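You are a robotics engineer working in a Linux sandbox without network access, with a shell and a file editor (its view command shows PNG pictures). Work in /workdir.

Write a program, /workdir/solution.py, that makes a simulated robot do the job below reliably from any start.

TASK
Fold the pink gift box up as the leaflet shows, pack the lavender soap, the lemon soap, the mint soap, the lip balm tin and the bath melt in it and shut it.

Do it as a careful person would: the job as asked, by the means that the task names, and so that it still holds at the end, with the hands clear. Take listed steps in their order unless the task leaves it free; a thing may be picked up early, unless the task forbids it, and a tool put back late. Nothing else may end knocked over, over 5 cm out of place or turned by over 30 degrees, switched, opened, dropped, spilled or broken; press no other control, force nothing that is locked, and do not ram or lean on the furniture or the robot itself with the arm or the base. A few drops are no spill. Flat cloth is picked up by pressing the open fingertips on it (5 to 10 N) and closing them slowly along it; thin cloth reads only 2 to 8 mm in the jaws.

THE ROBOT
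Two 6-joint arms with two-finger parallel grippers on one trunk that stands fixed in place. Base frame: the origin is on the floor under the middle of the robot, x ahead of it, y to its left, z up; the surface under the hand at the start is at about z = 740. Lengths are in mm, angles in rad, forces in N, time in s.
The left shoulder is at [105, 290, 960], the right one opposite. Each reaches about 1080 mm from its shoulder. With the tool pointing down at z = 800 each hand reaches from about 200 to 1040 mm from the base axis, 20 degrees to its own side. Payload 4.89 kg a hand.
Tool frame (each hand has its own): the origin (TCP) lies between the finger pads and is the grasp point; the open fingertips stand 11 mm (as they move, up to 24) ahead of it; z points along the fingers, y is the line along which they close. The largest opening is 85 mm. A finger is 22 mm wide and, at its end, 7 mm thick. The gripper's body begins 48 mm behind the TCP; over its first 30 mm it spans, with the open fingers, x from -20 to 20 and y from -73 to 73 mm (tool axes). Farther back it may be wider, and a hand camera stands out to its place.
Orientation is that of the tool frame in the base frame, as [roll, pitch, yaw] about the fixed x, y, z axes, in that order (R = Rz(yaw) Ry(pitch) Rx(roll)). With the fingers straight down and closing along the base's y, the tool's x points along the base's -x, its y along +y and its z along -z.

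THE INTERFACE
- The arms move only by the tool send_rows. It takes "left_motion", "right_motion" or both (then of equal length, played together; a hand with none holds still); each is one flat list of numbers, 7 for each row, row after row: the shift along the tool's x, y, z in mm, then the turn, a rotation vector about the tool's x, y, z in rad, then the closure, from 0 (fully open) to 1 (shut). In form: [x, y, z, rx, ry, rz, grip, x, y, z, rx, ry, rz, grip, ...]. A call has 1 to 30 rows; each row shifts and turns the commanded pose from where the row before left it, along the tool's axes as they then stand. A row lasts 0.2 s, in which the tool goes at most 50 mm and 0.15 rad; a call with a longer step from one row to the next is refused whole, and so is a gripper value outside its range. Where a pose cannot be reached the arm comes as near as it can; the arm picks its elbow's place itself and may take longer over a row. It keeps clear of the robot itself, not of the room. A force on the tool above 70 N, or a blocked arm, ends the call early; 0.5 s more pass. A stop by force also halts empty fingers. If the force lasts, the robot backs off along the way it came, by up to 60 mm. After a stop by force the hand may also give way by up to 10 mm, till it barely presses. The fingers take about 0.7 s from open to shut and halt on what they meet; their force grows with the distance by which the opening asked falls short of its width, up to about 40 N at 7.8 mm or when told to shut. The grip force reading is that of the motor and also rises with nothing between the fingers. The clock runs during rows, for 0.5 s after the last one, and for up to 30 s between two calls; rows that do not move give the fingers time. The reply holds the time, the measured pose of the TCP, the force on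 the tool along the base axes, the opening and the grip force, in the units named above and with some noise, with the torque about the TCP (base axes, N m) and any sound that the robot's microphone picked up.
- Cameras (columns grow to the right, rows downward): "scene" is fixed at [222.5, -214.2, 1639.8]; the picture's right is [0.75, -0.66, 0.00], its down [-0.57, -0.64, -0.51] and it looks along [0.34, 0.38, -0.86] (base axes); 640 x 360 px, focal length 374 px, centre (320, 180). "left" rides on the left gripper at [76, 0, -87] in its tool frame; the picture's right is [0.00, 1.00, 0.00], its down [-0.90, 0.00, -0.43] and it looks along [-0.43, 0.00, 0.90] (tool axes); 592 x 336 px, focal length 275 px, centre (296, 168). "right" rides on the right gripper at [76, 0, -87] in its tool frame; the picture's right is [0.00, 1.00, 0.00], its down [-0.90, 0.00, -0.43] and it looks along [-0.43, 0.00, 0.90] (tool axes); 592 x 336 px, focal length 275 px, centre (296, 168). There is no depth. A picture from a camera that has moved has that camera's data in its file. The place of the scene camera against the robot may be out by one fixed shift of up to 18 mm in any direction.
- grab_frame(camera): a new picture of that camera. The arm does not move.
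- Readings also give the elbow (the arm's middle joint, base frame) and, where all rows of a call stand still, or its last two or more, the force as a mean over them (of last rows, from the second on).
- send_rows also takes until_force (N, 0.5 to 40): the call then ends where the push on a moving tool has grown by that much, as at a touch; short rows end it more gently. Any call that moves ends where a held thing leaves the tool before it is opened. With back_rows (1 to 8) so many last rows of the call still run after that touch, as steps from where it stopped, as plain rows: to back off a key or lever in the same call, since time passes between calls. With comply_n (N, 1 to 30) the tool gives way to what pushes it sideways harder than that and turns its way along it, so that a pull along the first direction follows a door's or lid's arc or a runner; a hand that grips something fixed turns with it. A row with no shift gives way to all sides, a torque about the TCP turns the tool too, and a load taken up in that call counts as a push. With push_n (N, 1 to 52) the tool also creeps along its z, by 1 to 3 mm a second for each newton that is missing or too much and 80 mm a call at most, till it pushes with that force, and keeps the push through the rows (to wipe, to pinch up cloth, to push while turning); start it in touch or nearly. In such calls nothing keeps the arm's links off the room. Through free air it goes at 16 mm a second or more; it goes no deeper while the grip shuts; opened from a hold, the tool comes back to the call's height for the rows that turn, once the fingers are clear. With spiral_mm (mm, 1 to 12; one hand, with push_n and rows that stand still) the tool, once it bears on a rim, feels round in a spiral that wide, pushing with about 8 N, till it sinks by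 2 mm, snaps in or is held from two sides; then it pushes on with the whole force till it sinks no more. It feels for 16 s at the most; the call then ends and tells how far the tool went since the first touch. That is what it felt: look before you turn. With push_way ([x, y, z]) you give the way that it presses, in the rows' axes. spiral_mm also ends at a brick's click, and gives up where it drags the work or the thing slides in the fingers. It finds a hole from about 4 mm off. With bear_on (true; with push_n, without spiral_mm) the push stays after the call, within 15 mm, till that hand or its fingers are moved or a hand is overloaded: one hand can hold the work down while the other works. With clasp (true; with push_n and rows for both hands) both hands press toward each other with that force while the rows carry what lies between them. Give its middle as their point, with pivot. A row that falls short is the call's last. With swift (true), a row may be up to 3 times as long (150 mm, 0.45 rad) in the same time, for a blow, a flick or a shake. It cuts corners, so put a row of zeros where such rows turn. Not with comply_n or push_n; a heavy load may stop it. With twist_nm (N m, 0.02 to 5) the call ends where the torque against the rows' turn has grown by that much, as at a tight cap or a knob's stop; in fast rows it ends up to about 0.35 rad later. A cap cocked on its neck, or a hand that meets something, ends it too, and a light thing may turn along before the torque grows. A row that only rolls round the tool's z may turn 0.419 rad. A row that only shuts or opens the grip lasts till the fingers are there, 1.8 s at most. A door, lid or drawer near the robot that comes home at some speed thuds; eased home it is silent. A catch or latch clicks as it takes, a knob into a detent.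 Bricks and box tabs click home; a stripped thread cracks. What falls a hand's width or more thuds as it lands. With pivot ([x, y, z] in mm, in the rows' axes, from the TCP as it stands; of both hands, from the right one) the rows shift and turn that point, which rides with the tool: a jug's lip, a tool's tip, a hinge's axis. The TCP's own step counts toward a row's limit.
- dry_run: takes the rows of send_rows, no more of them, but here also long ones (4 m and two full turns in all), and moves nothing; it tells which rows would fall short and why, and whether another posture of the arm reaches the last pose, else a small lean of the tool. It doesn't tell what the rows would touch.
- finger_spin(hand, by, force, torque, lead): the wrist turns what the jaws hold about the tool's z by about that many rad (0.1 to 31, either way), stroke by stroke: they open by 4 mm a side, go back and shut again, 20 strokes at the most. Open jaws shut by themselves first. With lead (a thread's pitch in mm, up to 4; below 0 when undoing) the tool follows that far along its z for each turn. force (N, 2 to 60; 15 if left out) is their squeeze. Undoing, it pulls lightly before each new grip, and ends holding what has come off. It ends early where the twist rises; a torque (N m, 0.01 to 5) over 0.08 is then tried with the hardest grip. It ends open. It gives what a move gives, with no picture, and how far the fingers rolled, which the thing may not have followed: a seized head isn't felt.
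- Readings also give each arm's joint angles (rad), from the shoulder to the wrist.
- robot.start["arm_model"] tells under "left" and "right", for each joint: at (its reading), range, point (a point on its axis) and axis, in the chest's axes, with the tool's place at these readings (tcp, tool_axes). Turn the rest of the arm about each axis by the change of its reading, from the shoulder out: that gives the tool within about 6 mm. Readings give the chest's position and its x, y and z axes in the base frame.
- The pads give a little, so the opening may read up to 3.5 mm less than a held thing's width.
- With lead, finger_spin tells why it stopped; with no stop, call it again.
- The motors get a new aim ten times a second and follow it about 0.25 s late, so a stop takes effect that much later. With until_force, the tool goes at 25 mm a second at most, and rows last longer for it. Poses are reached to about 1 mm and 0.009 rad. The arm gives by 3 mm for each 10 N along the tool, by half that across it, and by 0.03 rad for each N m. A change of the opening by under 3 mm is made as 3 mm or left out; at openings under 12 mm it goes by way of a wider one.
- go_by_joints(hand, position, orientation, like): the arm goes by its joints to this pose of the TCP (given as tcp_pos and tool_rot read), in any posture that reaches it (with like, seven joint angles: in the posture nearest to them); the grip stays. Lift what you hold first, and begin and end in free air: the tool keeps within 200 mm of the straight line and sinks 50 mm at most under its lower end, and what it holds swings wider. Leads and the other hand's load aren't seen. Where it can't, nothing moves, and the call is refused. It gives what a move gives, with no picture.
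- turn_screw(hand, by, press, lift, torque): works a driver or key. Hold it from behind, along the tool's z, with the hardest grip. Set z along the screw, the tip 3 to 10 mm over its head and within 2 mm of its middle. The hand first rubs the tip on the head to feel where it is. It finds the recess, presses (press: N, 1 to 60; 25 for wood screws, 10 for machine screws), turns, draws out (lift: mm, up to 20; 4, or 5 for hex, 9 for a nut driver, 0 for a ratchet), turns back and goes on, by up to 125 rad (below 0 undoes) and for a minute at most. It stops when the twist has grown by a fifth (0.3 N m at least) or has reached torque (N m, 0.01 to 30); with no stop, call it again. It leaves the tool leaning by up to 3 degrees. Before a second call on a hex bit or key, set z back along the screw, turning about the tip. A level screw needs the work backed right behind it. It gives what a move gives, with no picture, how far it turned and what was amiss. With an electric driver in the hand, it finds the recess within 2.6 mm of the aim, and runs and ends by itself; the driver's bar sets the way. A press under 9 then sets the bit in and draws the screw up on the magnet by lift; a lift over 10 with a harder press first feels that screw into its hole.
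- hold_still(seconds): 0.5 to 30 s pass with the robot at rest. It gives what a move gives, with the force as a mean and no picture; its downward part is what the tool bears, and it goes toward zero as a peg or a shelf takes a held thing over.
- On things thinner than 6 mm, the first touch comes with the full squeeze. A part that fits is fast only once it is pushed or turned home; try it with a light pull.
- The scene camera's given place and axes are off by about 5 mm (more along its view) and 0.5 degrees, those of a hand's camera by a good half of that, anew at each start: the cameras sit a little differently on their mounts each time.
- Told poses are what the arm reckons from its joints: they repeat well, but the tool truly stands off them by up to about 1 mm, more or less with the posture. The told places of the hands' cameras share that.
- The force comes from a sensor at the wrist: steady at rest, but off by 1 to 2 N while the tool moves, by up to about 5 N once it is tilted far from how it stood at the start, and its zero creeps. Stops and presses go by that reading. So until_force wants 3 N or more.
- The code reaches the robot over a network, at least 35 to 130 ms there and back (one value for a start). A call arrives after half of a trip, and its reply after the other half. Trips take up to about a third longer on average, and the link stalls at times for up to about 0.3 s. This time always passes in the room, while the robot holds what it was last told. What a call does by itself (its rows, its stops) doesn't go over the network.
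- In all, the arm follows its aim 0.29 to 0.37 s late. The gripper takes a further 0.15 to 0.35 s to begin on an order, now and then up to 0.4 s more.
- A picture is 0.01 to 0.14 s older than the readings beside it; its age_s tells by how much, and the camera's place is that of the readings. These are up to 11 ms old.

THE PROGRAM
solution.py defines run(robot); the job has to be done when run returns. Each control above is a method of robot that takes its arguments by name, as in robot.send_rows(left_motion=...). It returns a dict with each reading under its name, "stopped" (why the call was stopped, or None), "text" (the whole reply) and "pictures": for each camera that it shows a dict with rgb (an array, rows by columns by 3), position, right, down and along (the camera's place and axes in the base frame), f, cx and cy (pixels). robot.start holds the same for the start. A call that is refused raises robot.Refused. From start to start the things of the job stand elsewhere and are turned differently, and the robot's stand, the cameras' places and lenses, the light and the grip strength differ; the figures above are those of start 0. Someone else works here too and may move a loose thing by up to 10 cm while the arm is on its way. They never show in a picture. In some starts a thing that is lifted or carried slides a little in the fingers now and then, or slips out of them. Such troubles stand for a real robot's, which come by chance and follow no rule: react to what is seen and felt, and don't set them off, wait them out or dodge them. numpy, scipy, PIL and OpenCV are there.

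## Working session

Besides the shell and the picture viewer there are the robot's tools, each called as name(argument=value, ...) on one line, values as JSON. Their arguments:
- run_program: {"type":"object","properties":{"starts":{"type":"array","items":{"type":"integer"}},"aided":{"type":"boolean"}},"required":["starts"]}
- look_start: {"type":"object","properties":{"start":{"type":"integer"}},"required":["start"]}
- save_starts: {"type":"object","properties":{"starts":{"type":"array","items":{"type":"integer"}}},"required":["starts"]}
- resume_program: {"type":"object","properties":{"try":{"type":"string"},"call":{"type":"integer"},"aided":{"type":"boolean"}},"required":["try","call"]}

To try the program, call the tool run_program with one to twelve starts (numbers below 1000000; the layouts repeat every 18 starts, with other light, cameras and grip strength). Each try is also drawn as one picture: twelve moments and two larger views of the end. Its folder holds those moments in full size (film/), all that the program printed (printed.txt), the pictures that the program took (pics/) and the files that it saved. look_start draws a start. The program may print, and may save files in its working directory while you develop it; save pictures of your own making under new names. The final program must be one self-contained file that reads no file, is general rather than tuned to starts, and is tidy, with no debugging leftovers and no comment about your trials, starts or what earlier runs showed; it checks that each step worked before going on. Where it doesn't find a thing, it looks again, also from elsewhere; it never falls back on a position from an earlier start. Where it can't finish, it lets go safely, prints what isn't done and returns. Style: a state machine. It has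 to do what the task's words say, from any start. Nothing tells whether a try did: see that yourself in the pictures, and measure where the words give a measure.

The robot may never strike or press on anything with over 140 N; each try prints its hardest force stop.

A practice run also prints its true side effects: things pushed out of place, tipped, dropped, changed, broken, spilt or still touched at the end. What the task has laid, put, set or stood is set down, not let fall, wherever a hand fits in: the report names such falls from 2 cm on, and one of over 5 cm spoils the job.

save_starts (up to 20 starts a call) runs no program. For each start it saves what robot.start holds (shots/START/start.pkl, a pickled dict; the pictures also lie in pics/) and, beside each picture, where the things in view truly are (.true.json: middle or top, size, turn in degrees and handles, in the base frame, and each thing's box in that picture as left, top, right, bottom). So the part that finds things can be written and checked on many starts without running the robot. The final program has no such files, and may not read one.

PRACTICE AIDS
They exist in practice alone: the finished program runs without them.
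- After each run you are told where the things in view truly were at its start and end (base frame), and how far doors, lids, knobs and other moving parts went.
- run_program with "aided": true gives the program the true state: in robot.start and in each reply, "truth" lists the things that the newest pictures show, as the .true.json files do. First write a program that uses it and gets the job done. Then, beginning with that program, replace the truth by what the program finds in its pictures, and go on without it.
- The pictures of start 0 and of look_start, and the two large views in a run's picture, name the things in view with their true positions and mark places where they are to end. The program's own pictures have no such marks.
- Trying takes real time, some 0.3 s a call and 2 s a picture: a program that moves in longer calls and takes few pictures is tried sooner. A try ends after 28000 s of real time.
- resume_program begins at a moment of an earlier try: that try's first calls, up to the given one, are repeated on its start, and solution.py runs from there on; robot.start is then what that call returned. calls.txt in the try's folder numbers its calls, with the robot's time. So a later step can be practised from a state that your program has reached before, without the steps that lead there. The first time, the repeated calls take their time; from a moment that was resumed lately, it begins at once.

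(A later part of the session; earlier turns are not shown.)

```bash
cd /workdir && wc -l src/*.py && cat src/a_model.py
```

```text
  146 src/a_model.py
  251 src/b_sight.py
  165 src/c_move.py
  692 src/d_job.py
 1254 total
"""Fold the pink gift box as its leaflet shows, pack five things in it and shut it.

Lengths are in mm and angles in degrees; heights count from the table top.  The box's own
frame has its origin under the middle of the base, u to its right and v toward its lid.
"""
import re
from collections import namedtuple
from contextlib import suppress
from enum import Enum

import cv2
import numpy as np
from scipy.spatial.transform import Rotation

TABLE_Z = 740.0
HANDS = ('left', 'right')
OTHER = {'left': 'right', 'right': 'left'}
SIGN = {'left': -1, 'right': 1, 'front': -1, 'back': 1}


class Setback(Exception):
    """A step did not work out."""


def require(condition, what_is_wrong):
    if not condition:
        raise Setback(what_is_wrong)


# ---------------------------------------------------------------- geometry

def vec(*values):
    return np.array(values, float)


UP = vec(0, 0, 1)


def sin(angle):
    return np.sin(np.radians(angle))


def cos(angle):
    return np.cos(np.radians(angle))


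def heading(angle):
    """The level unit vector at this angle."""
    return vec(cos(angle), sin(angle), 0)


def rotation(axis, angle):
    return Rotation.from_rotvec(np.radians(angle) * np.asarray(axis, float)).as_matrix()


class Frame:
    """A frame that lies on the table."""

    def __init__(self, x=0.0, y=0.0, yaw=0.0):
        self.origin, self.yaw, self.axes = vec(x, y, 0), yaw, rotation(UP, yaw)

    def outward(self, points):
        return self.origin + np.asarray(points, float) @ self.axes.T

    def inward(self, points):
        return (np.asarray(points, float) - self.origin) @ self.axes


# ---------------------------------------------------------------- the box and its contents

CARD = 3.0
HALF_WIDTH, HALF_DEPTH, WALL = 91.5, 76.5, 48.2
EAR_CREASE, WING_CREASE, FLAP_CREASE = 73.2, 87.0, 267.4
WALL_TOP, LID_LENGTH, WING_DEPTH, FLAP_DEPTH = 6.7, 142.9, 39.0, 39.6

# A panel runs from its crease in the direction `way`; its outline starts and ends at the crease.
Panel = namedtuple('Panel', 'parent crease way outline cut')


def mirrored(*half):
    return list(half) + [(-u, v) for u, v in reversed(half)]


def blank_panels():
    """The panels of the flat blank, each after the one that it hangs on."""
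    panels = {
        'front wall': Panel('base', (0, -76.5), 270, mirrored((91.5, -75), (91.5, -124.7)), False),
        'wall top': Panel('front wall', (0, -124.7), 270, mirrored((91.5, -123.2), (91.5, -131.4)), False),
        'inner wall': Panel('wall top', (0, -131.4), 270, mirrored(
            (89, -129.9), (87, -178), (65, -178), (64, -181.5), (33, -181.5), (32, -178)), True),
        'back wall': Panel('base', (0, 76.5), 90, mirrored((91.5, 75), (91.5, 124.5)), False),
        'lid': Panel('back wall', (0, 124.5), 90, mirrored((88, 123), (88, 267.4)), False),
        'flap': Panel('lid', (0, 267.4), 90, mirrored((83, 265.9), (81, 280), (69, 307.5)), True),
    }
    side = (90, -73.2), (139.7, -73.2), (139.7, 73.2), (90, 73.2)
    wing = (85.5, 129.5), (95, 131), (103, 136.5), (112, 145.5), (121, 158), (127, 173), (127, 246), (85.5, 261)
    for hand in HANDS:
        s, way = SIGN[hand], 90 - 90 * SIGN[hand]
        panels[f'{hand} side'] = Panel('base', (s * HALF_WIDTH, 0), way, [(s * u, v) for u, v in side], True)
        panels[f'{hand} wing'] = Panel('lid', (s * WING_CREASE, 0), way, [(s * u, v) for u, v in wing], True)
        for end, tip in (('front', 133.5), ('back', 129.5)):
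            t, ear = SIGN[end], ((92, 71.7), (92, tip), (128, tip), (138, tip - 19), (138, 71.7))
            panels[f'{hand} {end} ear'] = Panel(
                f'{hand} side', (0, t * EAR_CREASE), 90 * t, [(s * u, t * v) for u, v in ear], True)
    return {'base': Panel(None, (0, HALF_DEPTH), 270, mirrored((91.5, 76.5), (91.5, -76.5)), False), **panels}


PANELS = blank_panels()

# `place` is in the box's frame and `spin` is the heading of the hand there; the places leave
# room for the fingers between the things and for the wings and the flap along the walls.
Thing = namedtuple('Thing', 'name width length place spin')
THINGS = (
    Thing('lavender soap', 34, 52, (0, 36), 270),
    Thing('lemon soap', 34, 52, (49, 21), 360),
    Thing('mint soap', 34, 52, (-49, 21), 360),
    Thing('lip balm tin', 40, 40, (33, -26), 270),
    Thing('bath melt', 44, 44, (-33, -26), 270),
)
THING_FOOT, THING_TOP = 4.0, 22.0


def fold_up(shape):
    """The box's faces and upturned cut edges in its own frame, as (corners, normal, is_face).

    `shape` holds each panel's angle, and 'tipped': 1 where the box rests on its lid, else 0.
    """
    placed, parts = {None: (np.eye(3), np.zeros(3))}, []
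    for name, panel in PANELS.items():
        angle = shape[name] if panel.parent else shape['tipped'] * shape['back wall']
        crease = vec(*panel.crease, CARD / 2)
        turn = rotation(heading(panel.way - 90), angle)
        axes, shift = placed[panel.parent]
        axes, shift = placed[name] = axes @ turn, shift + axes @ (crease - turn @ crease)
        corners = np.array([(u, v, CARD / 2) for u, v in panel.outline]) @ axes.T + shift
        half = axes[:, 2] * CARD / 2
        parts += [(corners + half, half, True), (corners - half, -half, True)]
        if panel.cut and abs(axes[2, 2]) < 0.8:
            for a, b in zip(corners, corners[1:]):
                out = np.cross(b - a, axes[:, 2]) / np.linalg.norm(b - a)
                out *= np.sign(out @ (a - corners.mean(0)))
                if out[2] > 0.5:
                    parts.append((np.array([a + half, b + half, b - half, a - half]), out, False))
    return sorted(parts, key=lambda part: part[0][:, 2].mean())
```

```bash
cd /workdir && cat src/b_sight.py
```

```text
# ---------------------------------------------------------------- seeing

MAP_ORIGIN, MAP_CELL, MAP_SHAPE = vec(150, -600), 3.0, (300, 500)


def blur(image, sigma):
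    return cv2.GaussianBlur(image, (0, 0), sigma)


def grow(mask, radius):
    disc = cv2.getStructuringElement(cv2.MORPH_ELLIPSE, (2 * radius + 1, 2 * radius + 1))
    return cv2.dilate(mask.astype(np.uint8), disc) > 0


def gradient(image):
    """The change from one cell to the next, along rows and along columns."""
    return cv2.Sobel(image, cv2.CV_32F, 0, 1) / 8, cv2.Sobel(image, cv2.CV_32F, 1, 0) / 8


class View:
    """A picture from a hand's camera, with the colour measures that the finders use."""

    def __init__(self, hand, picture, fingers):
        self.hand = hand
        self.origin = np.array(picture['position'], float) - TABLE_Z * UP
        self.axes = np.array([picture[axis] for axis in ('right', 'down', 'along')], float)
        self.focus, self.centre = picture['f'], vec(picture['cx'], picture['cy'])
        rgb = blur(np.asarray(picture['rgb'])[..., :3].astype(np.float32), 0.7)
        red, green, blue = np.log(rgb + 8).transpose(2, 0, 1)
        value = rgb.max(2)
        self.known = (~grow(value < 0.24 * np.percentile(value, 70), 2)).astype(np.float32)
        for corners in fingers:
            seen = (corners - self.origin) @ self.axes.T
            hull = cv2.convexHull(np.int32(self.centre + self.focus * seen[:, :2] / seen[:, 2:]))
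            cv2.fillConvexPoly(self.known, hull, 0)
        self.light, self.warmth = green, red - blue
        magenta = red + blue - 2 * green
        plain = magenta[(self.known > 0) & (magenta > -0.35) & (magenta < 0.2)]
        self.magenta = magenta - (np.median(plain) if plain.size else 0)
        # Glare pales the card, so its edge is set halfway between the colours on either side.
        card, rest = self.level(self.magenta > 0.2, 0.45), self.level(self.magenta < 0.2, 0.0)
        self.pink = np.clip(0.5 + (self.magenta - (card + rest) / 2) / (0.7 * (card - rest)), 0, 1)

    def level(self, mask, usual):
        """The mean magenta of the mask's inside near each pixel."""
        weight = self.known * ~grow(~mask, 2)
        return (blur(weight * np.clip(self.magenta, -0.15, 0.8), 5) + 0.01 * usual) / (blur(weight, 5) + 0.01)


class Sight:
    """Finds the box and the things.  `state` holds the box's pose and shape, and for each camera
    how it sits on its mount: a shift along and a turn about its three axes."""

    POSE = ('x', 'y', 'yaw')
    MOUNTS = tuple((hand, index) for hand in HANDS for index in range(6))

    def __init__(self):
        self.state = dict.fromkeys((*self.POSE, *PANELS, 'tipped', *self.MOUNTS), 0.0)

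    def frame(self):
        return Frame(*(self.state[key] for key in self.POSE))

    def camera(self, view, state=None):
        mount = vec(*((state or self.state)[view.hand, index] for index in range(6)))
        return view.origin + mount[:3] @ view.axes, rotation(mount[3:], 1) @ view.axes

    def project(self, view, points, state=None):
        origin, axes = self.camera(view, state)
        seen = (points - origin) @ axes.T
        return view.centre - 0.5 + view.focus * seen[..., :2] / np.maximum(seen[..., 2:], 20)

    def from_above(self, view, image, height, origin=MAP_ORIGIN, cell=MAP_CELL, shape=MAP_SHAPE):
        """`image` laid on a level plane, rows running along x and columns along y."""
        x, y = np.indices(shape) * cell + origin[:, None, None]
        pixels = self.project(view, np.dstack([x, y, np.full(shape, height)])).astype(np.float32)
        return cv2.remap(image, pixels[..., 0], pixels[..., 1], cv2.INTER_LINEAR)

    # The box: its model is drawn as a camera would see it and matched with the pink pixels.

    def draw(self, view, state, parts, fine=3):
        frame = Frame(*(state[key] for key in self.POSE))
        eye = frame.inward(self.camera(view, state)[0])
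        parts = [part for part in parts if (eye - part[0][0]) @ part[1] > 0]
        pixels = self.project(view, frame.outward(np.vstack([part[0] for part in parts])), state)
        pixels = np.round(((pixels + 0.5) * fine - 0.5) * 16).astype(np.int32)
        canvas = np.zeros(np.array(view.pink.shape) * fine, np.uint8)
        for polygon, part in zip(np.split(pixels, np.cumsum([len(part[0]) for part in parts])), parts):
            cv2.fillPoly(canvas, [polygon], 255 * part[2], shift=4)
        return cv2.resize(canvas, view.pink.shape[::-1], interpolation=cv2.INTER_AREA) / np.float32(255)

    def misfit(self, views, state, sigma):
        parts, thin = fold_up(state), max(1, int(sigma))
        return np.concatenate([
            blur((self.draw(view, state, parts) - view.pink) * view.known, sigma)[::thin, ::thin].ravel()
            for view in views]) * thin * sigma ** 0.5 / 4

    def refine(self, views, keys, sigmas):
        """Gauss-Newton steps on these parts of the state, one for each blur."""
        def scale(key):
            if key in self.MOUNTS:
                return (1.0, 3.0) if key[1] < 3 else (0.15, 0.3)
            return {'x': (1, 100), 'y': (1, 100), 'yaw': (0.3, 30)}.get(key, (1.0, 8.0))

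        steps, spreads = np.array([scale(key) for key in keys], float).T
        start = vec(*(self.state[key] for key in keys))
        for sigma in sigmas:
            now = vec(*(self.state[key] for key in keys))
            misfit = self.misfit(views, self.state, sigma)
            slopes = np.array([
                (self.misfit(views, {**self.state, key: self.state[key] + step}, sigma) - misfit) / step
                for key, step in zip(keys, steps * max(0.5, sigma / 3))], np.float32)
            now -= np.linalg.solve(slopes @ slopes.T + np.diag(spreads ** -2),
                                   slopes @ misfit + (now - start) / spreads ** 2)
            self.state.update(zip(keys, now))

    def choose(self, views, shapes):
        """Take on that one of these partial shapes which fits best."""
        costs = [np.square(self.misfit(views, {**self.state, **shape}, 1.5)).sum() for shape in shapes]
        self.state.update(shapes[int(np.argmin(costs))])

    def agreement(self, views):
        """How well the model's outline lies on the pink one: 1 at best, 0 by chance."""
        parts, right, count = [part for part in fold_up(self.state) if part[2]], 0, 0
        for view in views:
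            inside = self.draw(view, self.state, parts) > 0.5
            band = grow(inside, 6) & grow(~inside, 6) & (view.known > 0)
            right += (inside == (view.pink > 0.5))[band].sum()
            count += band.sum()
        return 2 * right / count - 1 if count > 1500 else 0.0

    def search(self, views, choices=()):
        """Look for the box's ground plan all over the table.  True where it is found."""
        faces = [part[0] for part in fold_up(self.state) if part[2]]
        seen = sum(self.from_above(view, (view.pink - 0.5) * view.known, CARD) for view in views)
        seen = cv2.copyMakeBorder(np.clip(seen, -0.5, 0.5), *[115] * 4, cv2.BORDER_CONSTANT)
        best = -np.inf
        for yaw in range(-225, 135, 4):
            plan = np.zeros((231, 231), np.uint8)
            for face in faces:
                cells = (face @ rotation(UP, yaw).T)[:, 1::-1] / MAP_CELL + 115
                cv2.fillPoly(plan, [np.round(cells).astype(np.int32)], 1)
            scores = cv2.matchTemplate(seen, 2 * plan.astype(np.float32) - grow(plan, 8), cv2.TM_CCORR)
            if scores.max() > best:
                best = scores.max()
                x, y = MAP_ORIGIN + MAP_CELL * np.array(np.unravel_index(scores.argmax(), scores.shape))
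                self.state.update(x=x, y=y, yaw=yaw)
        return self.track(views, choices)

    def track(self, views, choices=()):
        """Fit the box's pose, and its shape among each of `choices`.  True where it fits."""
        loose = [key for key in PANELS if any(key in shapes[0] for shapes in choices)]
        self.refine(views, self.POSE, (8, 5, 3, 2))
        for shapes in choices:
            self.choose(views, shapes)
        self.refine(views, (*self.POSE, *loose), (3, 2, 1, 1))
        return self.agreement(views) > 0.45

    def calibrate(self, views):
        """Fit the cameras' mounts to views of the box from several sides."""
        self.refine(views, self.POSE + self.MOUNTS, (5, 3, 2, 1, 1, 1))
        return self.agreement(views) > 0.7

    def room(self, views):
        """A map of the distance from anything on the table that is not pink."""
        edges = np.zeros(MAP_SHAPE, bool)
        for view in views:
            sharp = (np.hypot(*gradient(view.warmth)) > 0.055) & ~grow((view.pink > 0.5) | (view.known == 0), 4)
            _, labels, stats, _ = cv2.connectedComponentsWithStats(sharp.astype(np.uint8))
            sharp &= (stats[:, cv2.CC_STAT_AREA] > 60)[labels]
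            edges |= self.from_above(view, sharp.astype(np.float32), 8.0) > 0.5
        edges[:int((325 - MAP_ORIGIN[0]) / MAP_CELL)] = False  # the table's own front edge
        return cv2.distanceTransform((~edges).astype(np.uint8), cv2.DIST_L2, 5) * MAP_CELL

    # The things.

    def find(self, view, thing, near, radius):
        """Where the thing lies within `radius` of `near`, as (x, y, yaw), or None."""
        origin, shape = vec(*near[:2]) - radius - 40, (int(2 * radius) + 80,) * 2

        def above(image):
            return self.from_above(view, image, THING_TOP, origin, 1.0, shape)

        if thing.length == thing.width:
            found = self.find_round(view, thing, above, origin)
        else:
            found = self.find_soap(view, thing, above, origin)
        return found if found is not None and np.abs(found[:2] - near[:2]).max() < radius else None

    def find_soap(self, view, thing, above, origin):
        magenta, warmth = above(view.magenta), above(view.warmth)
        colour = {'lavender soap': (magenta > 0.35) & (warmth < 0.12),
                  'lemon soap': (magenta < -0.3) & (warmth > 0.65),
                  'mint soap': (magenta < -0.3) & (warmth < 0.65)}[thing.name]
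        colour = cv2.morphologyEx((colour & (above(view.known) > 0.5)).astype(np.uint8), cv2.MORPH_OPEN, np.ones((5, 5)))
        eye = self.camera(view)[0]
        best, found = 0.3, None
        for contour in cv2.findContours(colour, cv2.RETR_EXTERNAL, cv2.CHAIN_APPROX_NONE)[0]:
            blob = contour[:, 0, ::-1] + origin
            if len(blob) < 80:
                continue
            # The blob takes in the side that faces the camera; the top face is what remains
            # when the blob's corners are shifted by as much as the foot seems to be.
            middle = (blob.max(0) + blob.min(0)) / 2
            foot = (eye[:2] - middle) * (THING_TOP - THING_FOOT - 3) / (eye[2] - THING_FOOT)
            yaws = np.arange(0, 180, 1.0)
            along, across = np.array([cos(yaws), sin(yaws)]), np.array([-sin(yaws), cos(yaws)])
            length, width = (np.ptp(blob @ axis, axis=0) - abs(foot @ axis) for axis in (along, across))
            i = int(np.argmin(np.where(length > width, length * width, np.inf)))
            error = abs(length[i] / thing.length - 1) + abs(width[i] / thing.width - 1)
            if error < best:
                axes = np.array([along[:, i], across[:, i]])
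                spans = blob @ axes.T
                best, found = error, vec(*((spans.max(0) + spans.min(0)) / 2 @ axes - foot / 2), yaws[i])
        return found

    @staticmethod
    def find_round(view, thing, above, origin):
        """A white label with a darker rim, which is blue on the bath melt."""
        light, warmth, known = above(view.light), above(view.warmth), above(view.known)
        x, y = np.indices((51, 51), np.float32) - 25
        radius = np.hypot(x, y) + 1e-6
        label = 0.425 * thing.width

        def ring(at):
            weights = np.exp(-0.5 * (radius - at) ** 2)
            return weights / weights.sum()

        dx, dy = gradient(light)
        weight = (known > 0.99) / (np.hypot(dx, dy) + 0.03).astype(np.float32)
        score = -sum(cv2.filter2D(change * weight, -1, ring(label) * axis / radius) for change, axis in ((dx, x), (dy, y)))
        bluer = cv2.filter2D(warmth, -1, ring(12) - ring(20.5)) > 0.3
        score = score * (bluer == (thing.name == 'bath melt'))
        if score.max() < 0.4:
            return None
        peak = (score > 0.9 * score.max()) & grow(score == score.max(), 3)
        return vec(*(origin + np.argwhere(peak).mean(0)), 0)

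    def free_heading(self, view, thing, spot):
        """The heading of the hand at which the fingers find the most room beside a round thing."""
        light = self.from_above(view, view.light, THING_TOP - 8, spot[:2] - 70, 1.0, (141, 141))
        edges = np.minimum(np.hypot(*gradient(blur(light, 1))), 0.08) ** 2
        x, y = np.indices(edges.shape) - 70

        def crowding(angle):
            along, across = abs(x * cos(angle) + y * sin(angle)), abs(y * cos(angle) - x * sin(angle))
            beside = across - thing.width / 2
            return (edges * np.clip(26 - beside, 0, 8))[(along < 16) & (beside > 5)].sum()

        return min(range(0, 180, 10), key=crowding)
```

```bash
cd /workdir && cat src/c_move.py
```

```text
# ---------------------------------------------------------------- moving

FULL_OPENING, ROW_TIME, ROWS_A_CALL = 85.0, 0.2, 30
STIFFNESS = vec(4, 4, 3)  # newtons for each mm that a hand gives way
LEAST_SPIN = {'left': -8, 'right': 48}  # each wrist is kept within one turn from this heading
POINTING_DOWN = np.diag([1.0, -1.0, -1.0])
UPRIGHT = (0, 0)
# Points of the tool: the end of the shut fingers, and its edges away from and toward the camera.
TIP, TOE, HEEL = vec(0, 0, 24), vec(-11, 0, 24), vec(11, 0, 24)

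Aim = namedtuple('Aim', 'position axes opening')


def attitude(spin, lean):
    """The tool's axes: its camera side heads for `spin`, its wrist leans by the level vector `lean`."""
    return rotation((-lean[1], lean[0], 0), 1) @ rotation(UP, spin) @ POINTING_DOWN


def spin_and_lean(axes):
    back = -axes[:, 2]
    level = np.hypot(*back[:2])
    lean = back[:2] / max(level, 1e-9) * np.degrees(np.arctan2(level, back[2]))
    x = (attitude(0, lean) @ POINTING_DOWN).T @ axes[:, 0]
    return np.degrees(np.arctan2(x[1], x[0])), lean


def turn_between(start, end):
    """The rotation vector from one aim to another, in radians about the tool's axes."""
    return Rotation.from_matrix(start.axes.T @ end.axes).as_rotvec()


def part_way(start, end, share):
    return Aim(start.position + share * (end.position - start.position),
               start.axes @ Rotation.from_rotvec(share * turn_between(start, end)).as_matrix(), end.opening)


class Way:
    """A path for one hand, told by where a point of its tool goes in a frame."""

    def __init__(self, arms, hand, frame, point):
        self.arms, self.hand, self.frame, self.point = arms, hand, frame, vec(*point)
        self.aims = [arms.aim[hand]]

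    def end(self):
        return self.frame.inward(self.aims[-1].position + self.aims[-1].axes @ self.point)

    def to(self, goal=None, spin=None, lean=None, opening=None, step=45):
        """Go straight there, by at most `step` a row.  What is left out stays as it is."""
        start, (start_spin, start_lean) = self.end(), spin_and_lean(self.frame.axes.T @ self.aims[-1].axes)
        least = LEAST_SPIN[self.hand] - self.frame.yaw
        start_spin = (start_spin - least) % 360 + least
        shift = np.zeros(3) if goal is None else vec(*goal) - start
        twist = 0 if spin is None else (spin - least) % 360 + least - start_spin
        tilt = np.zeros(2) if lean is None else vec(*lean[:2]) - start_lean
        opening = self.aims[-1].opening if opening is None else opening
        length, turn = np.linalg.norm(shift), np.radians(abs(twist) + np.linalg.norm(tilt))
        count = int(np.ceil(max(1, length / step, turn / 0.14, (length + turn * np.linalg.norm(self.point)) / 48)))
        for share in np.arange(1, count + 1) / count:
            axes = self.frame.axes @ attitude(start_spin + share * twist, start_lean + share * tilt)
            self.aims.append(Aim(self.frame.outward(start + share * shift) - axes @ self.point, axes, opening))
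        return self

    def through(self, goals, step=45):
        for goal in goals:
            self.to(goal, step=step)
        return self

    def up_to(self, height):
        u, v, z = self.end()
        return self.to((u, v, max(z, height)))

    def wait(self, seconds=ROW_TIME):
        self.aims += self.aims[-1:] * round(seconds / ROW_TIME)
        return self

    def grip(self, opening):
        return self.to(opening=opening).wait(0.6)

    def go(self, **options):
        return self.arms.play(self, **options)


class Arms:
    """Plays ways on the robot.  `aim` is where each hand is meant to be, `sent` where the robot
    takes it to be commanded; the two part when a call is stopped."""

    def __init__(self, robot):
        self.robot, self.reading, self.clicks = robot, robot.start, 0
        self.shoulder = {hand: vec(*robot.start['arm_model'][hand]['point'][0][:2]) for hand in HANDS}
        self.aim = {hand: Aim(*self.pose(hand), min(self.width(hand), FULL_OPENING)) for hand in HANDS}
        self.sent = dict(self.aim)

    def pose(self, hand):
        return (vec(*self.reading[f'{hand}_tcp_pos']) - TABLE_Z * UP,
                Rotation.from_euler('xyz', self.reading[f'{hand}_tool_rot']).as_matrix())

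    def force(self, hand):
        return vec(*self.reading[f'{hand}_ft_force'])

    def width(self, hand):
        return self.reading[f'{hand}_width']

    def measured(self, hand):
        return Aim(*self.pose(hand), self.aim[hand].opening)

    def accept_pose(self, hand):
        self.aim[hand] = self.sent[hand] = self.measured(hand)

    def has_followed(self, hand):
        """Whether the hand is where it was sent, but for what it gives way under load."""
        give = np.linalg.norm(self.force(hand)) / STIFFNESS.min()
        return np.linalg.norm(self.pose(hand)[0] - self.sent[hand].position) < 10 + give

    def reach_left(self, hand, points):
        """By how much these places of the wrist are within the arm's reach and clear of both shoulders."""
        distances = {side: np.linalg.norm(points[:, :2] - self.shoulder[side], axis=1) for side in HANDS}
        return min(905 - distances[hand].max(), min(map(min, distances.values())) - 285)

    def rows(self, hand, aims):
        numbers = []
        for aim in aims:
            last, self.sent[hand] = self.sent[hand], aim
            numbers += [*last.axes.T @ (aim.position - last.position), *turn_between(last, aim),
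                        np.clip(1 - aim.opening / FULL_OPENING, 0, 1)]
        return [float(number) for number in numbers]

    def play(self, *ways, carrying=False, **options):
        """Move the hands along their ways together.  True where they ended early, at a touch."""
        count = max(len(way.aims) for way in ways)
        pending = {way.hand: (way.aims + way.aims[-1:] * count)[1:count] for way in ways}
        self.aim.update({hand: aims[-1] for hand, aims in pending.items()})
        while any(pending.values()):
            motions = {f'{hand}_motion': self.rows(hand, aims[:ROWS_A_CALL]) for hand, aims in pending.items()}
            self.reading = self.robot.send_rows(**motions, **options)
            self.clicks += self.reading['text'].count('click')
            stop = self.reading['stopped']
            if not stop:
                require(all(map(self.has_followed, pending)), 'an arm could not reach')
                pending = {hand: aims[ROWS_A_CALL:] for hand, aims in pending.items()}
            elif 'left the tool' in stop and not carrying:
                pending = self.resumed(pending, int(re.search(r'row (\d+)', stop)[1]))
            else:
                require('changed by as much' in stop, stop.split(';')[0])
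                for way in ways:
                    self.accept_pose(way.hand)
                return True
        return False

    def resumed(self, pending, row):
        """What remains after a stop in this row, led into from where both hands now stand."""
        count, remaining = len(next(iter(pending.values()))), {}
        for hand in HANDS:
            aims = pending.get(hand, [self.aim[hand]] * count)[min(row, count) - 1:]
            self.sent[hand] = self.measured(hand)
            remaining[hand] = [part_way(self.sent[hand], aims[0], share) for share in (0.25, 0.5, 0.75)] + aims
        return remaining

    def view(self, hand):
        position, axes = self.pose(hand)
        finger = np.array([(x, self.width(hand) / 2 + y, z) for x in (-13, 13)
                           for y, z in ((-2, 13), (10, 13), (-2, -30), (22, -30))])
        fingers = [position + (finger * (1, side, 1)) @ axes.T for side in (-1, 1)]
        return View(hand, self.robot.grab_frame(camera=hand)['pictures'][hand], fingers)
```

```bash
cd /workdir && sed -n 1,360p src/d_job.py
```

```text
# ---------------------------------------------------------------- choosing where to work

TABLE = Frame()
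def along_edges(corners, spacing=12):
    corners = np.asarray(corners, float)[:, :2]
    points = np.vstack([np.linspace(a, b, int(np.linalg.norm(b - a) / spacing) + 1, endpoint=False)
                        for a, b in zip(corners, np.roll(corners, -1, 0))])
    return np.column_stack([points, np.zeros(len(points))])


# What a stage of the work needs, in the box's frame: free ground for the card and the fingers,
# and reach for the outermost places of the left and the right wrist.
Site = namedtuple('Site', 'ground left right')
LID_OUTLINE = (127, 173), (127, 246), (70, 308)
SITES = SIDES_SITE, FRONT_SITE, LID_SITE, PACKING_SITE = (
    Site(along_edges(mirrored((88, -182), (150, -130), (178, -20), (178, 20), (150, 130), *LID_OUTLINE)),
         [(-140, -100, 0), (-160, 0, 0)], [(60, 110, 0), (0, -200, 0)]),
    Site(along_edges(mirrored((15, -215), (90, -182), (97, -75), (97, 125), *LID_OUTLINE)),
         [(-165, 20, 0), (-110, -60, 0)], [(0, -290, 0), (0, 30, 0)]),
    Site(along_edges(mirrored((97, -80), (97, 125), (163, 190), (163, 220), *LID_OUTLINE[1:], (15, 345))),
         [(-110, -60, 0), (-90, 390, 0)], [(55, 205, 0), (180, 200, 0)]),
    Site(along_edges(mirrored((110, -95), (110, 125), (90, 240), (20, 320))),
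         [(-110, -60, 0), (0, 350, 0)], [(0, -240, 0), (-50, 40, 0)]),
)
WORK_XS, WORK_YS, WORK_YAWS = range(420, 501, 10), range(70, 341, 15), range(-85, -49, 5)
ENOUGH_ROOM = 9


def clearance(room, points):
    cells = np.round((points[:, :2] - MAP_ORIGIN) / MAP_CELL).astype(int)
    return room[tuple(np.clip(cells, 0, np.array(MAP_SHAPE) - 1).T)].min()


def margin(arms, room, site, pose):
    """By how much the box at this pose (x, y, yaw) has the room and the reach that the site needs."""
    frame = Frame(*pose)
    beyond = [max(span[0] - value, value - span[-1]) for value, span in zip(pose, (WORK_XS, WORK_YS, WORK_YAWS))]
    if beyond[0] > 10 or beyond[1] > 10 or beyond[2] > 3:
        return -np.inf
    return min(clearance(room, frame.outward(site.ground)) - ENOUGH_ROOM,
               arms.reach_left('left', frame.outward(site.left)), arms.reach_left('right', frame.outward(site.right)))


def choose_first_side(arms, room, frame):
    """The side of the blank, and the place along it, where both hands have the most room."""
    def merit(choice):
        hand, v = choice
        s = SIGN[hand]
        finger = frame.outward([(s * u, v + beside, 0) for u in (148, 160, 172) for beside in (-12, 12)])
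        reach = min(0, arms.reach_left(hand, finger), arms.reach_left(OTHER[hand], frame.outward([(-s * 160, v, 0)])))
        crossed = hand == 'left' and frame.yaw > -35
        return min(clearance(room, finger), 20) + reach - abs(v) / 20 - 15 * crossed

    return max(((hand, v) for hand in HANDS for v in range(-50, 51, 25)), key=merit)


def choose_slide(arms, room, site, pose, ground_plan):
    """The poses by which the box slides to where it suits this site and, if it can, the later ones."""
    sites = SITES[[each is site for each in SITES].index(True):]

    def merit(goal):
        now, *later = (margin(arms, room, each, goal) for each in sites)
        return (min(now, 5) + min(now, 30) / 5 + sum(np.clip(value, 0, 4) for value in later)
                - abs(goal[2] + 70) / 10 - np.linalg.norm(goal[:2] - pose[:2]) / 80)

    def leg(start, end):
        count = int(max(np.linalg.norm(end[:2] - start[:2]) / 15, abs(end[2] - start[2]) / 3)) + 1
        return list(np.linspace(start, end, count + 1)[1:])

    def gap(step):
        return clearance(room, Frame(*step).outward(ground_plan))

    present, needed = margin(arms, room, site, pose), min(gap(pose) - MAP_CELL, ENOUGH_ROOM)
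    if present >= 0:
        return []
    goals = [vec(x, y, yaw) for x in WORK_XS for y in WORK_YS for yaw in WORK_YAWS]
    goals = [goal for goal in goals if margin(arms, room, site, goal) > present + 3]
    for goal in sorted(goals, key=merit, reverse=True)[:100]:
        for aside in (0, 30, 60, 90):
            middle = (pose + goal) / 2 + vec(0, aside, 0)
            steps = leg(pose, middle) + leg(middle, goal)
            if all(gap(step) >= needed for step in steps):
                return steps
    return []


# ---------------------------------------------------------------- the box as it is folded

def shapes(panels, *angles):
    return [dict(zip(panels, row)) for row in angles]


def angles_of(panel, *angles):
    return [{panel: angle} for angle in angles]


# The shapes that a step can leave behind; the last of each list is the one that is meant.
EAR_SPLAY = -39  # a side that comes up throws its ears outward
SIDE_SHAPES = {hand: shapes((f'{hand} side', f'{hand} front ear', f'{hand} back ear'), (0, 0, 0), (18, 0, 0),
                            (35, 0, 0), (55, -10, -10), (72, -25, -25), (89, 0, 0), (89, EAR_SPLAY, EAR_SPLAY))
               for hand in HANDS}
FRONT_PANELS = ('front wall', 'wall top', 'inner wall')
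FRONT_SHAPES = shapes(FRONT_PANELS, (0, 0, 0), (0, 1, 26), (18, 1, 26), (50, 1, 26), (35, 1, 26))
TUCK_SHAPES = shapes(FRONT_PANELS, (35, 1, 26), (45, 15, 50), (52, 32, 72), (68, 45, 90), (90, 80, 99))
TIPPED_SHAPES = shapes(('back wall', 'tipped'), (0, 0), (20, 0), (39, 0), (20, 1), (30, 1), (48, 1), (39, 1))
LID_SHAPES = shapes(('back wall', 'lid', 'flap'), (39, 0, 63), (60, 15, 63), (85, 35, 63), (88, 52, 63),
                    (90, 65, 70), (90, 75, 90), (90, 83, 90), (90, 91, 90))

# A fold: the middle of its crease, the way that its panel runs and how far, the push that lifts
# the panel, and how far and how long it is bent so that it stays within `rest` when let go.
Fold = namedtuple('Fold', 'crease way depth push angle seconds rest')
FOLDS = {
    'left side': Fold((-HALF_WIDTH, 0), 180, WALL, 28, 170, 4, 78),
    'right side': Fold((HALF_WIDTH, 0), 0, WALL, 28, 170, 4, 78),
    'left wing': Fold((-WING_CREASE, 205), 180, WING_DEPTH, 32, 180, 3, 88),
    'right wing': Fold((WING_CREASE, 205), 0, WING_DEPTH, 32, 180, 3, 88),
    'flap': Fold((0, FLAP_CREASE), 90, FLAP_DEPTH, 32, 125, 2, 48),
}
LIFTED = 14  # from this angle on a fingertip gets under a panel


def along_panels(end, *links, off=CARD / 2):
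    """A point `off` the outer face of a row of panels, each (angle, length), at this end of the base."""
    def way(angle):
        return vec(0, SIGN[end] * cos(angle), sin(angle))

    angles = np.cumsum([angle for angle, _ in links])
    return (vec(0, SIGN[end] * HALF_DEPTH, CARD / 2) + off * way(angles[-1] - 90)
            + sum(length * way(angle) for angle, (_, length) in zip(angles, links)))


def front_point(front, top, inner, along, off=CARD / 2):
    return along_panels('front', (front, WALL), (top, WALL_TOP), (inner, along), off=off)


def lid_point(back, lid, along):
    return along_panels('back', (back, WALL), (lid, along))


def flap_point(lid, flap, along):
    return along_panels('back', (90, WALL), (lid, LID_LENGTH), (flap, along))


def tipped(point, angle):
    """Where a point of the box's tray goes when the tray is tipped about its back crease."""
    crease = vec(0, HALF_DEPTH, CARD / 2)
    return crease + rotation((-1, 0, 0), angle) @ (vec(*point) - crease)


# ---------------------------------------------------------------- the job

class State(Enum):
    SURVEY = 'finding the blank'
    FIRST_SIDE = 'raising the first side'
    SECOND_SIDE = 'raising the second side'
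    EARS = 'folding the ears in'
    FRONT_WALL = 'raising the front wall'
    TUCK = 'tucking the inner wall in'
    BACK_WALL = 'folding the back wall'
    LID_PARTS = "folding the lid's wings and flap"
    LOWER = 'standing the box on its base'
    PACK = 'packing the things'
    SHUT = 'shutting the lid'
    DONE = 'done'


ATTEMPTS = 5
PARKING = {'left': (420, 600, 250), 'right': (420, -300, 250)}
BOX_OUTLOOKS = (((520, 300), (500, -130)), ((430, 480), (420, 60)), ((600, 130), (560, -330)))
THING_OUTLOOKS = ((420, -130), (540, -170), (420, 80), (420, -380), (560, 60), (380, 230))
GRIP_POINT = (0, 0, 21)  # the fingers' end when they hold a thing
REAR_FINGERTIP = (0, 42.5, 11)  # the inner edge of one finger's end when the hand is open
GRIP_HEIGHT, OVER_THINGS, OVER_WALLS = 10, 45, 78


class Job:
    """The state machine.  Each state starts from a fresh look at the box, does what is still to be
    done, looks whether it worked, and returns the next state or raises a Setback."""

    def __init__(self, robot):
        self.robot, self.arms, self.sight = robot, Arms(robot), Sight()
        self.shape = self.sight.state
        self.choices = []  # the lists of shapes among which the next look decides
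        self.room = self.first_hand = self.in_hand = None
        self.packed = set()
        self.state = State.SURVEY

    def run(self):
        setbacks = 0
        while self.state is not State.DONE:
            try:
                if setbacks:
                    self.let_go()
                    if self.state is not State.SURVEY:
                        self.look()
                self.state, setbacks = getattr(self, self.state.name.lower())(), 0
            except (Setback, self.robot.Refused) as setback:
                print(f'Setback while {self.state.value}: {setback}.')
                setbacks += 1
                if setbacks == ATTEMPTS:
                    return self.give_up()
        print('The box is folded, packed and shut.')

    def give_up(self):
        with suppress(Setback, self.robot.Refused):
            self.let_go()
        states = list(State)
        print('Not done: ' + '; '.join(left.value for left in states[states.index(self.state):-1]) + '.')
        missing = [thing.name for thing in THINGS if thing.name not in self.packed]
        print('Not packed: ' + (', '.join(missing) or 'nothing') + '.')

    def let_go(self):
        """Put down what is held and draw both hands back from the work."""
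        for hand in HANDS:
            self.arms.accept_pose(hand)
        if self.in_hand:
            self.put_back()
        ways = [self.way(hand).grip(min(self.arms.width(hand) + 10, FULL_OPENING)) for hand in HANDS]
        for way in ways:
            if way.end()[2] < 200:
                way.to(way.end() - 50 * way.frame.axes.T @ way.aims[-1].axes[:, 2], step=25)
        self.arms.play(*(way.up_to(200) for way in ways))

    # Looking.

    def way(self, hand, point=TIP, frame=None):
        return Way(self.arms, hand, frame or self.sight.frame(), point)

    def where(self, hand, point=TIP):
        position, axes = self.arms.pose(hand)
        return self.sight.frame().inward(position + axes @ point)

    def force(self, hand):
        return self.arms.force(hand) @ self.sight.frame().axes

    def park(self, hand):
        self.way(hand, frame=TABLE).up_to(200).to(PARKING[hand], 180, UPRIGHT).go()

    def views_from(self, *ways):
        """Move there, let the hands come to rest, and take a picture with each."""
        self.arms.play(*(way.wait(0.4) for way in ways))
        for way in ways:
            if np.linalg.norm(self.arms.pose(way.hand)[0] - way.aims[-1].position) > 2:
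                self.arms.accept_pose(way.hand)
        return [self.arms.view(way.hand) for way in ways]

    def views_of_box(self):
        """Both hands stand back, high over the box's sides, and look at it."""
        box = self.sight.frame()
        middle = box.outward((0, 150 if self.shape['tipped'] else 30, 0))
        yaw = np.clip(box.yaw, WORK_YAWS[0], WORK_YAWS[-1])
        reach = middle[:2] + 110 * heading(yaw)[:2] - self.arms.shoulder['right']
        frame = Frame(*(middle[:2] - reach * max(0, 1 - 830 / np.linalg.norm(reach))), yaw)
        return self.views_from(*(
            self.way(hand, frame=frame).up_to(100).to((SIGN[hand] * 110, 0, 220), 90 - 90 * SIGN[hand], UPRIGHT)
            .to(opening=FULL_OPENING) for hand in HANDS))

    def search_for_box(self):
        for places in BOX_OUTLOOKS:
            views = self.views_from(*(
                self.way(hand, frame=TABLE).up_to(220).to((*place, 330), 180, (15, 0), FULL_OPENING)
                for hand, place in zip(HANDS, places)))
            if self.sight.search(views, self.choices):
                return views
        raise Setback('the box is nowhere to be seen')

    def look(self):
        """Bring the box's pose and shape up to date."""
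        views = self.views_of_box()
        if not self.sight.track(views, self.choices):
            self.search_for_box()
            views = self.views_of_box()
            require(self.sight.track(views, self.choices), 'the box does not look as it should')
        return views

    def expect(self, *choices):
        self.choices = choices
        for options in choices:
            self.shape.update(options[-1])

    # Working the card.

    def hold(self, hand, u, v, way, force=45, lean=30, above=80):
        """Press the card on the table with shut fingers, the hand leaning toward `way`."""
        path = self.way(hand, HEEL).to((u, v, above), way, lean * heading(way), 0)
        path.through((u, v, z) for z in (6, 4, 2, 0, 3 - force / 5, 3 - force / 3)).wait().go()
        missing = force * UP - self.force(hand)
        self.way(hand, HEEL).to(vec(u, v, 3 - force / 3) - missing / STIFFNESS).go()
        require(self.force(hand)[2] > force / 2 and self.where(hand, HEEL)[2] < 8, 'the card is not held down')

    def toward_lid(self):
        """The heading nearest to the lid's that the left wrist reaches with ease."""
        return max(110, 28 - self.shape['yaw'])

    def pry(self, hand, crease, way, depth, push, point=TOE, top=50, ramp=0):
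        """Lift a flat panel: a fingertip pushes its edge toward the crease and takes it up by friction.

        The push builds up over the first `ramp` degrees.  Returns the crease as it was felt.
        """
        out = heading(way)
        self.way(hand, point).to(crease + (depth + 8) * out + 3 * UP).to(crease + (depth + 7) * out - 0.8 * UP).go()
        require(self.where(hand, point)[2] < 1.5, 'the finger came down on something')
        grazing = (max(0, self.force(hand)[2] - 2) / STIFFNESS[2] - 0.8) * UP
        for beyond in (3, 6):
            self.way(hand, point).to(crease + (depth - beyond) * out + grazing, step=2).wait().go()
            if self.force(hand) @ out > 5.5:
                break
        else:
            raise Setback("the panel's edge was not felt")
        edge = self.where(hand, point)
        crease = crease + out * ((edge - crease) @ out - depth) + (edge[2] - 0.3) * UP

        def arc(angle, inward):
            return crease + (depth - inward) * (cos(angle) * out + sin(angle) * UP)

        full = push / 3
        lifting = [arc(angle, 3 + (full - 3) * angle / ramp if angle < ramp else full)
                   for angle in (0, *range(0, 20, 2), *range(20, top + 1, 4))]
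        self.way(hand, point).through(lifting).go()
        easing = [arc(share * top, inward) for share, inward in ((0.8, full), (0.6, full), (0.45, 0), (0.4, -8))]
        self.way(hand, point).through(easing).to(crease + (depth + 8) * out + 6 * UP).go()
        return crease + 1.8 * UP

    def fold(self, hand, name, angle_now, along=0):
        """Get a finger under a panel and bend it well past where it is to stay."""
        fold = FOLDS[name]
        out, crease = heading(fold.way), vec(fold.crease[0], fold.crease[1] + along, 0)
        point, spin = (HEEL, fold.way + 180) if name == 'flap' else (TOE, fold.way)
        beside = crease + (fold.depth + 9) * out
        self.way(hand, point).to(beside + 80 * UP, spin, UPRIGHT, 0).go()
        if angle_now < LIFTED:
            crease = self.pry(hand, crease, fold.way, fold.depth, fold.push, point)
        else:
            crease = crease + CARD / 2 * UP
            self.way(hand, point).to(beside + 6 * UP).go()

        def arc(angle, radius):
            return crease + radius * (cos(angle) * out + sin(angle) * UP)

        def on_panel(angle):
            return arc(angle, fold.depth - 12) + CARD / 2 * (sin(angle) * out - cos(angle) * UP)

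        path = self.way(hand, point).through(arc(angle, fold.depth - 4) - 10 * UP for angle in (18, 26, 34, 44, 56))
        path.through(map(on_panel, np.linspace(75, fold.angle, 9))).wait(fold.seconds + ROW_TIME).go()
        path = self.way(hand, point).through(map(on_panel, np.linspace(fold.angle, 60, 6)[1:]))
        path.to(crease + 25 * out + 75 * UP).go()

    def raise_side(self, hand, along=0):
        name = f'{hand} side'
        angle = self.shape[name]
        if angle < FOLDS[name].rest:
            self.expect(SIDE_SHAPES[hand])
            self.way(hand).to((SIGN[hand] * 170, along, 150), FOLDS[name].way, UPRIGHT, 0).go()
            self.hold(OTHER[hand], -SIGN[hand] * 25, along, FOLDS[name].way + 180)
            self.fold(hand, name, angle, along)
            self.look()
        require(self.shape[name] >= FOLDS[name].rest, f'the {name} does not stand')

    def fold_ear(self, hand, end):
        """Sweep an ear round its upright crease until it almost lies on the side wall."""
```

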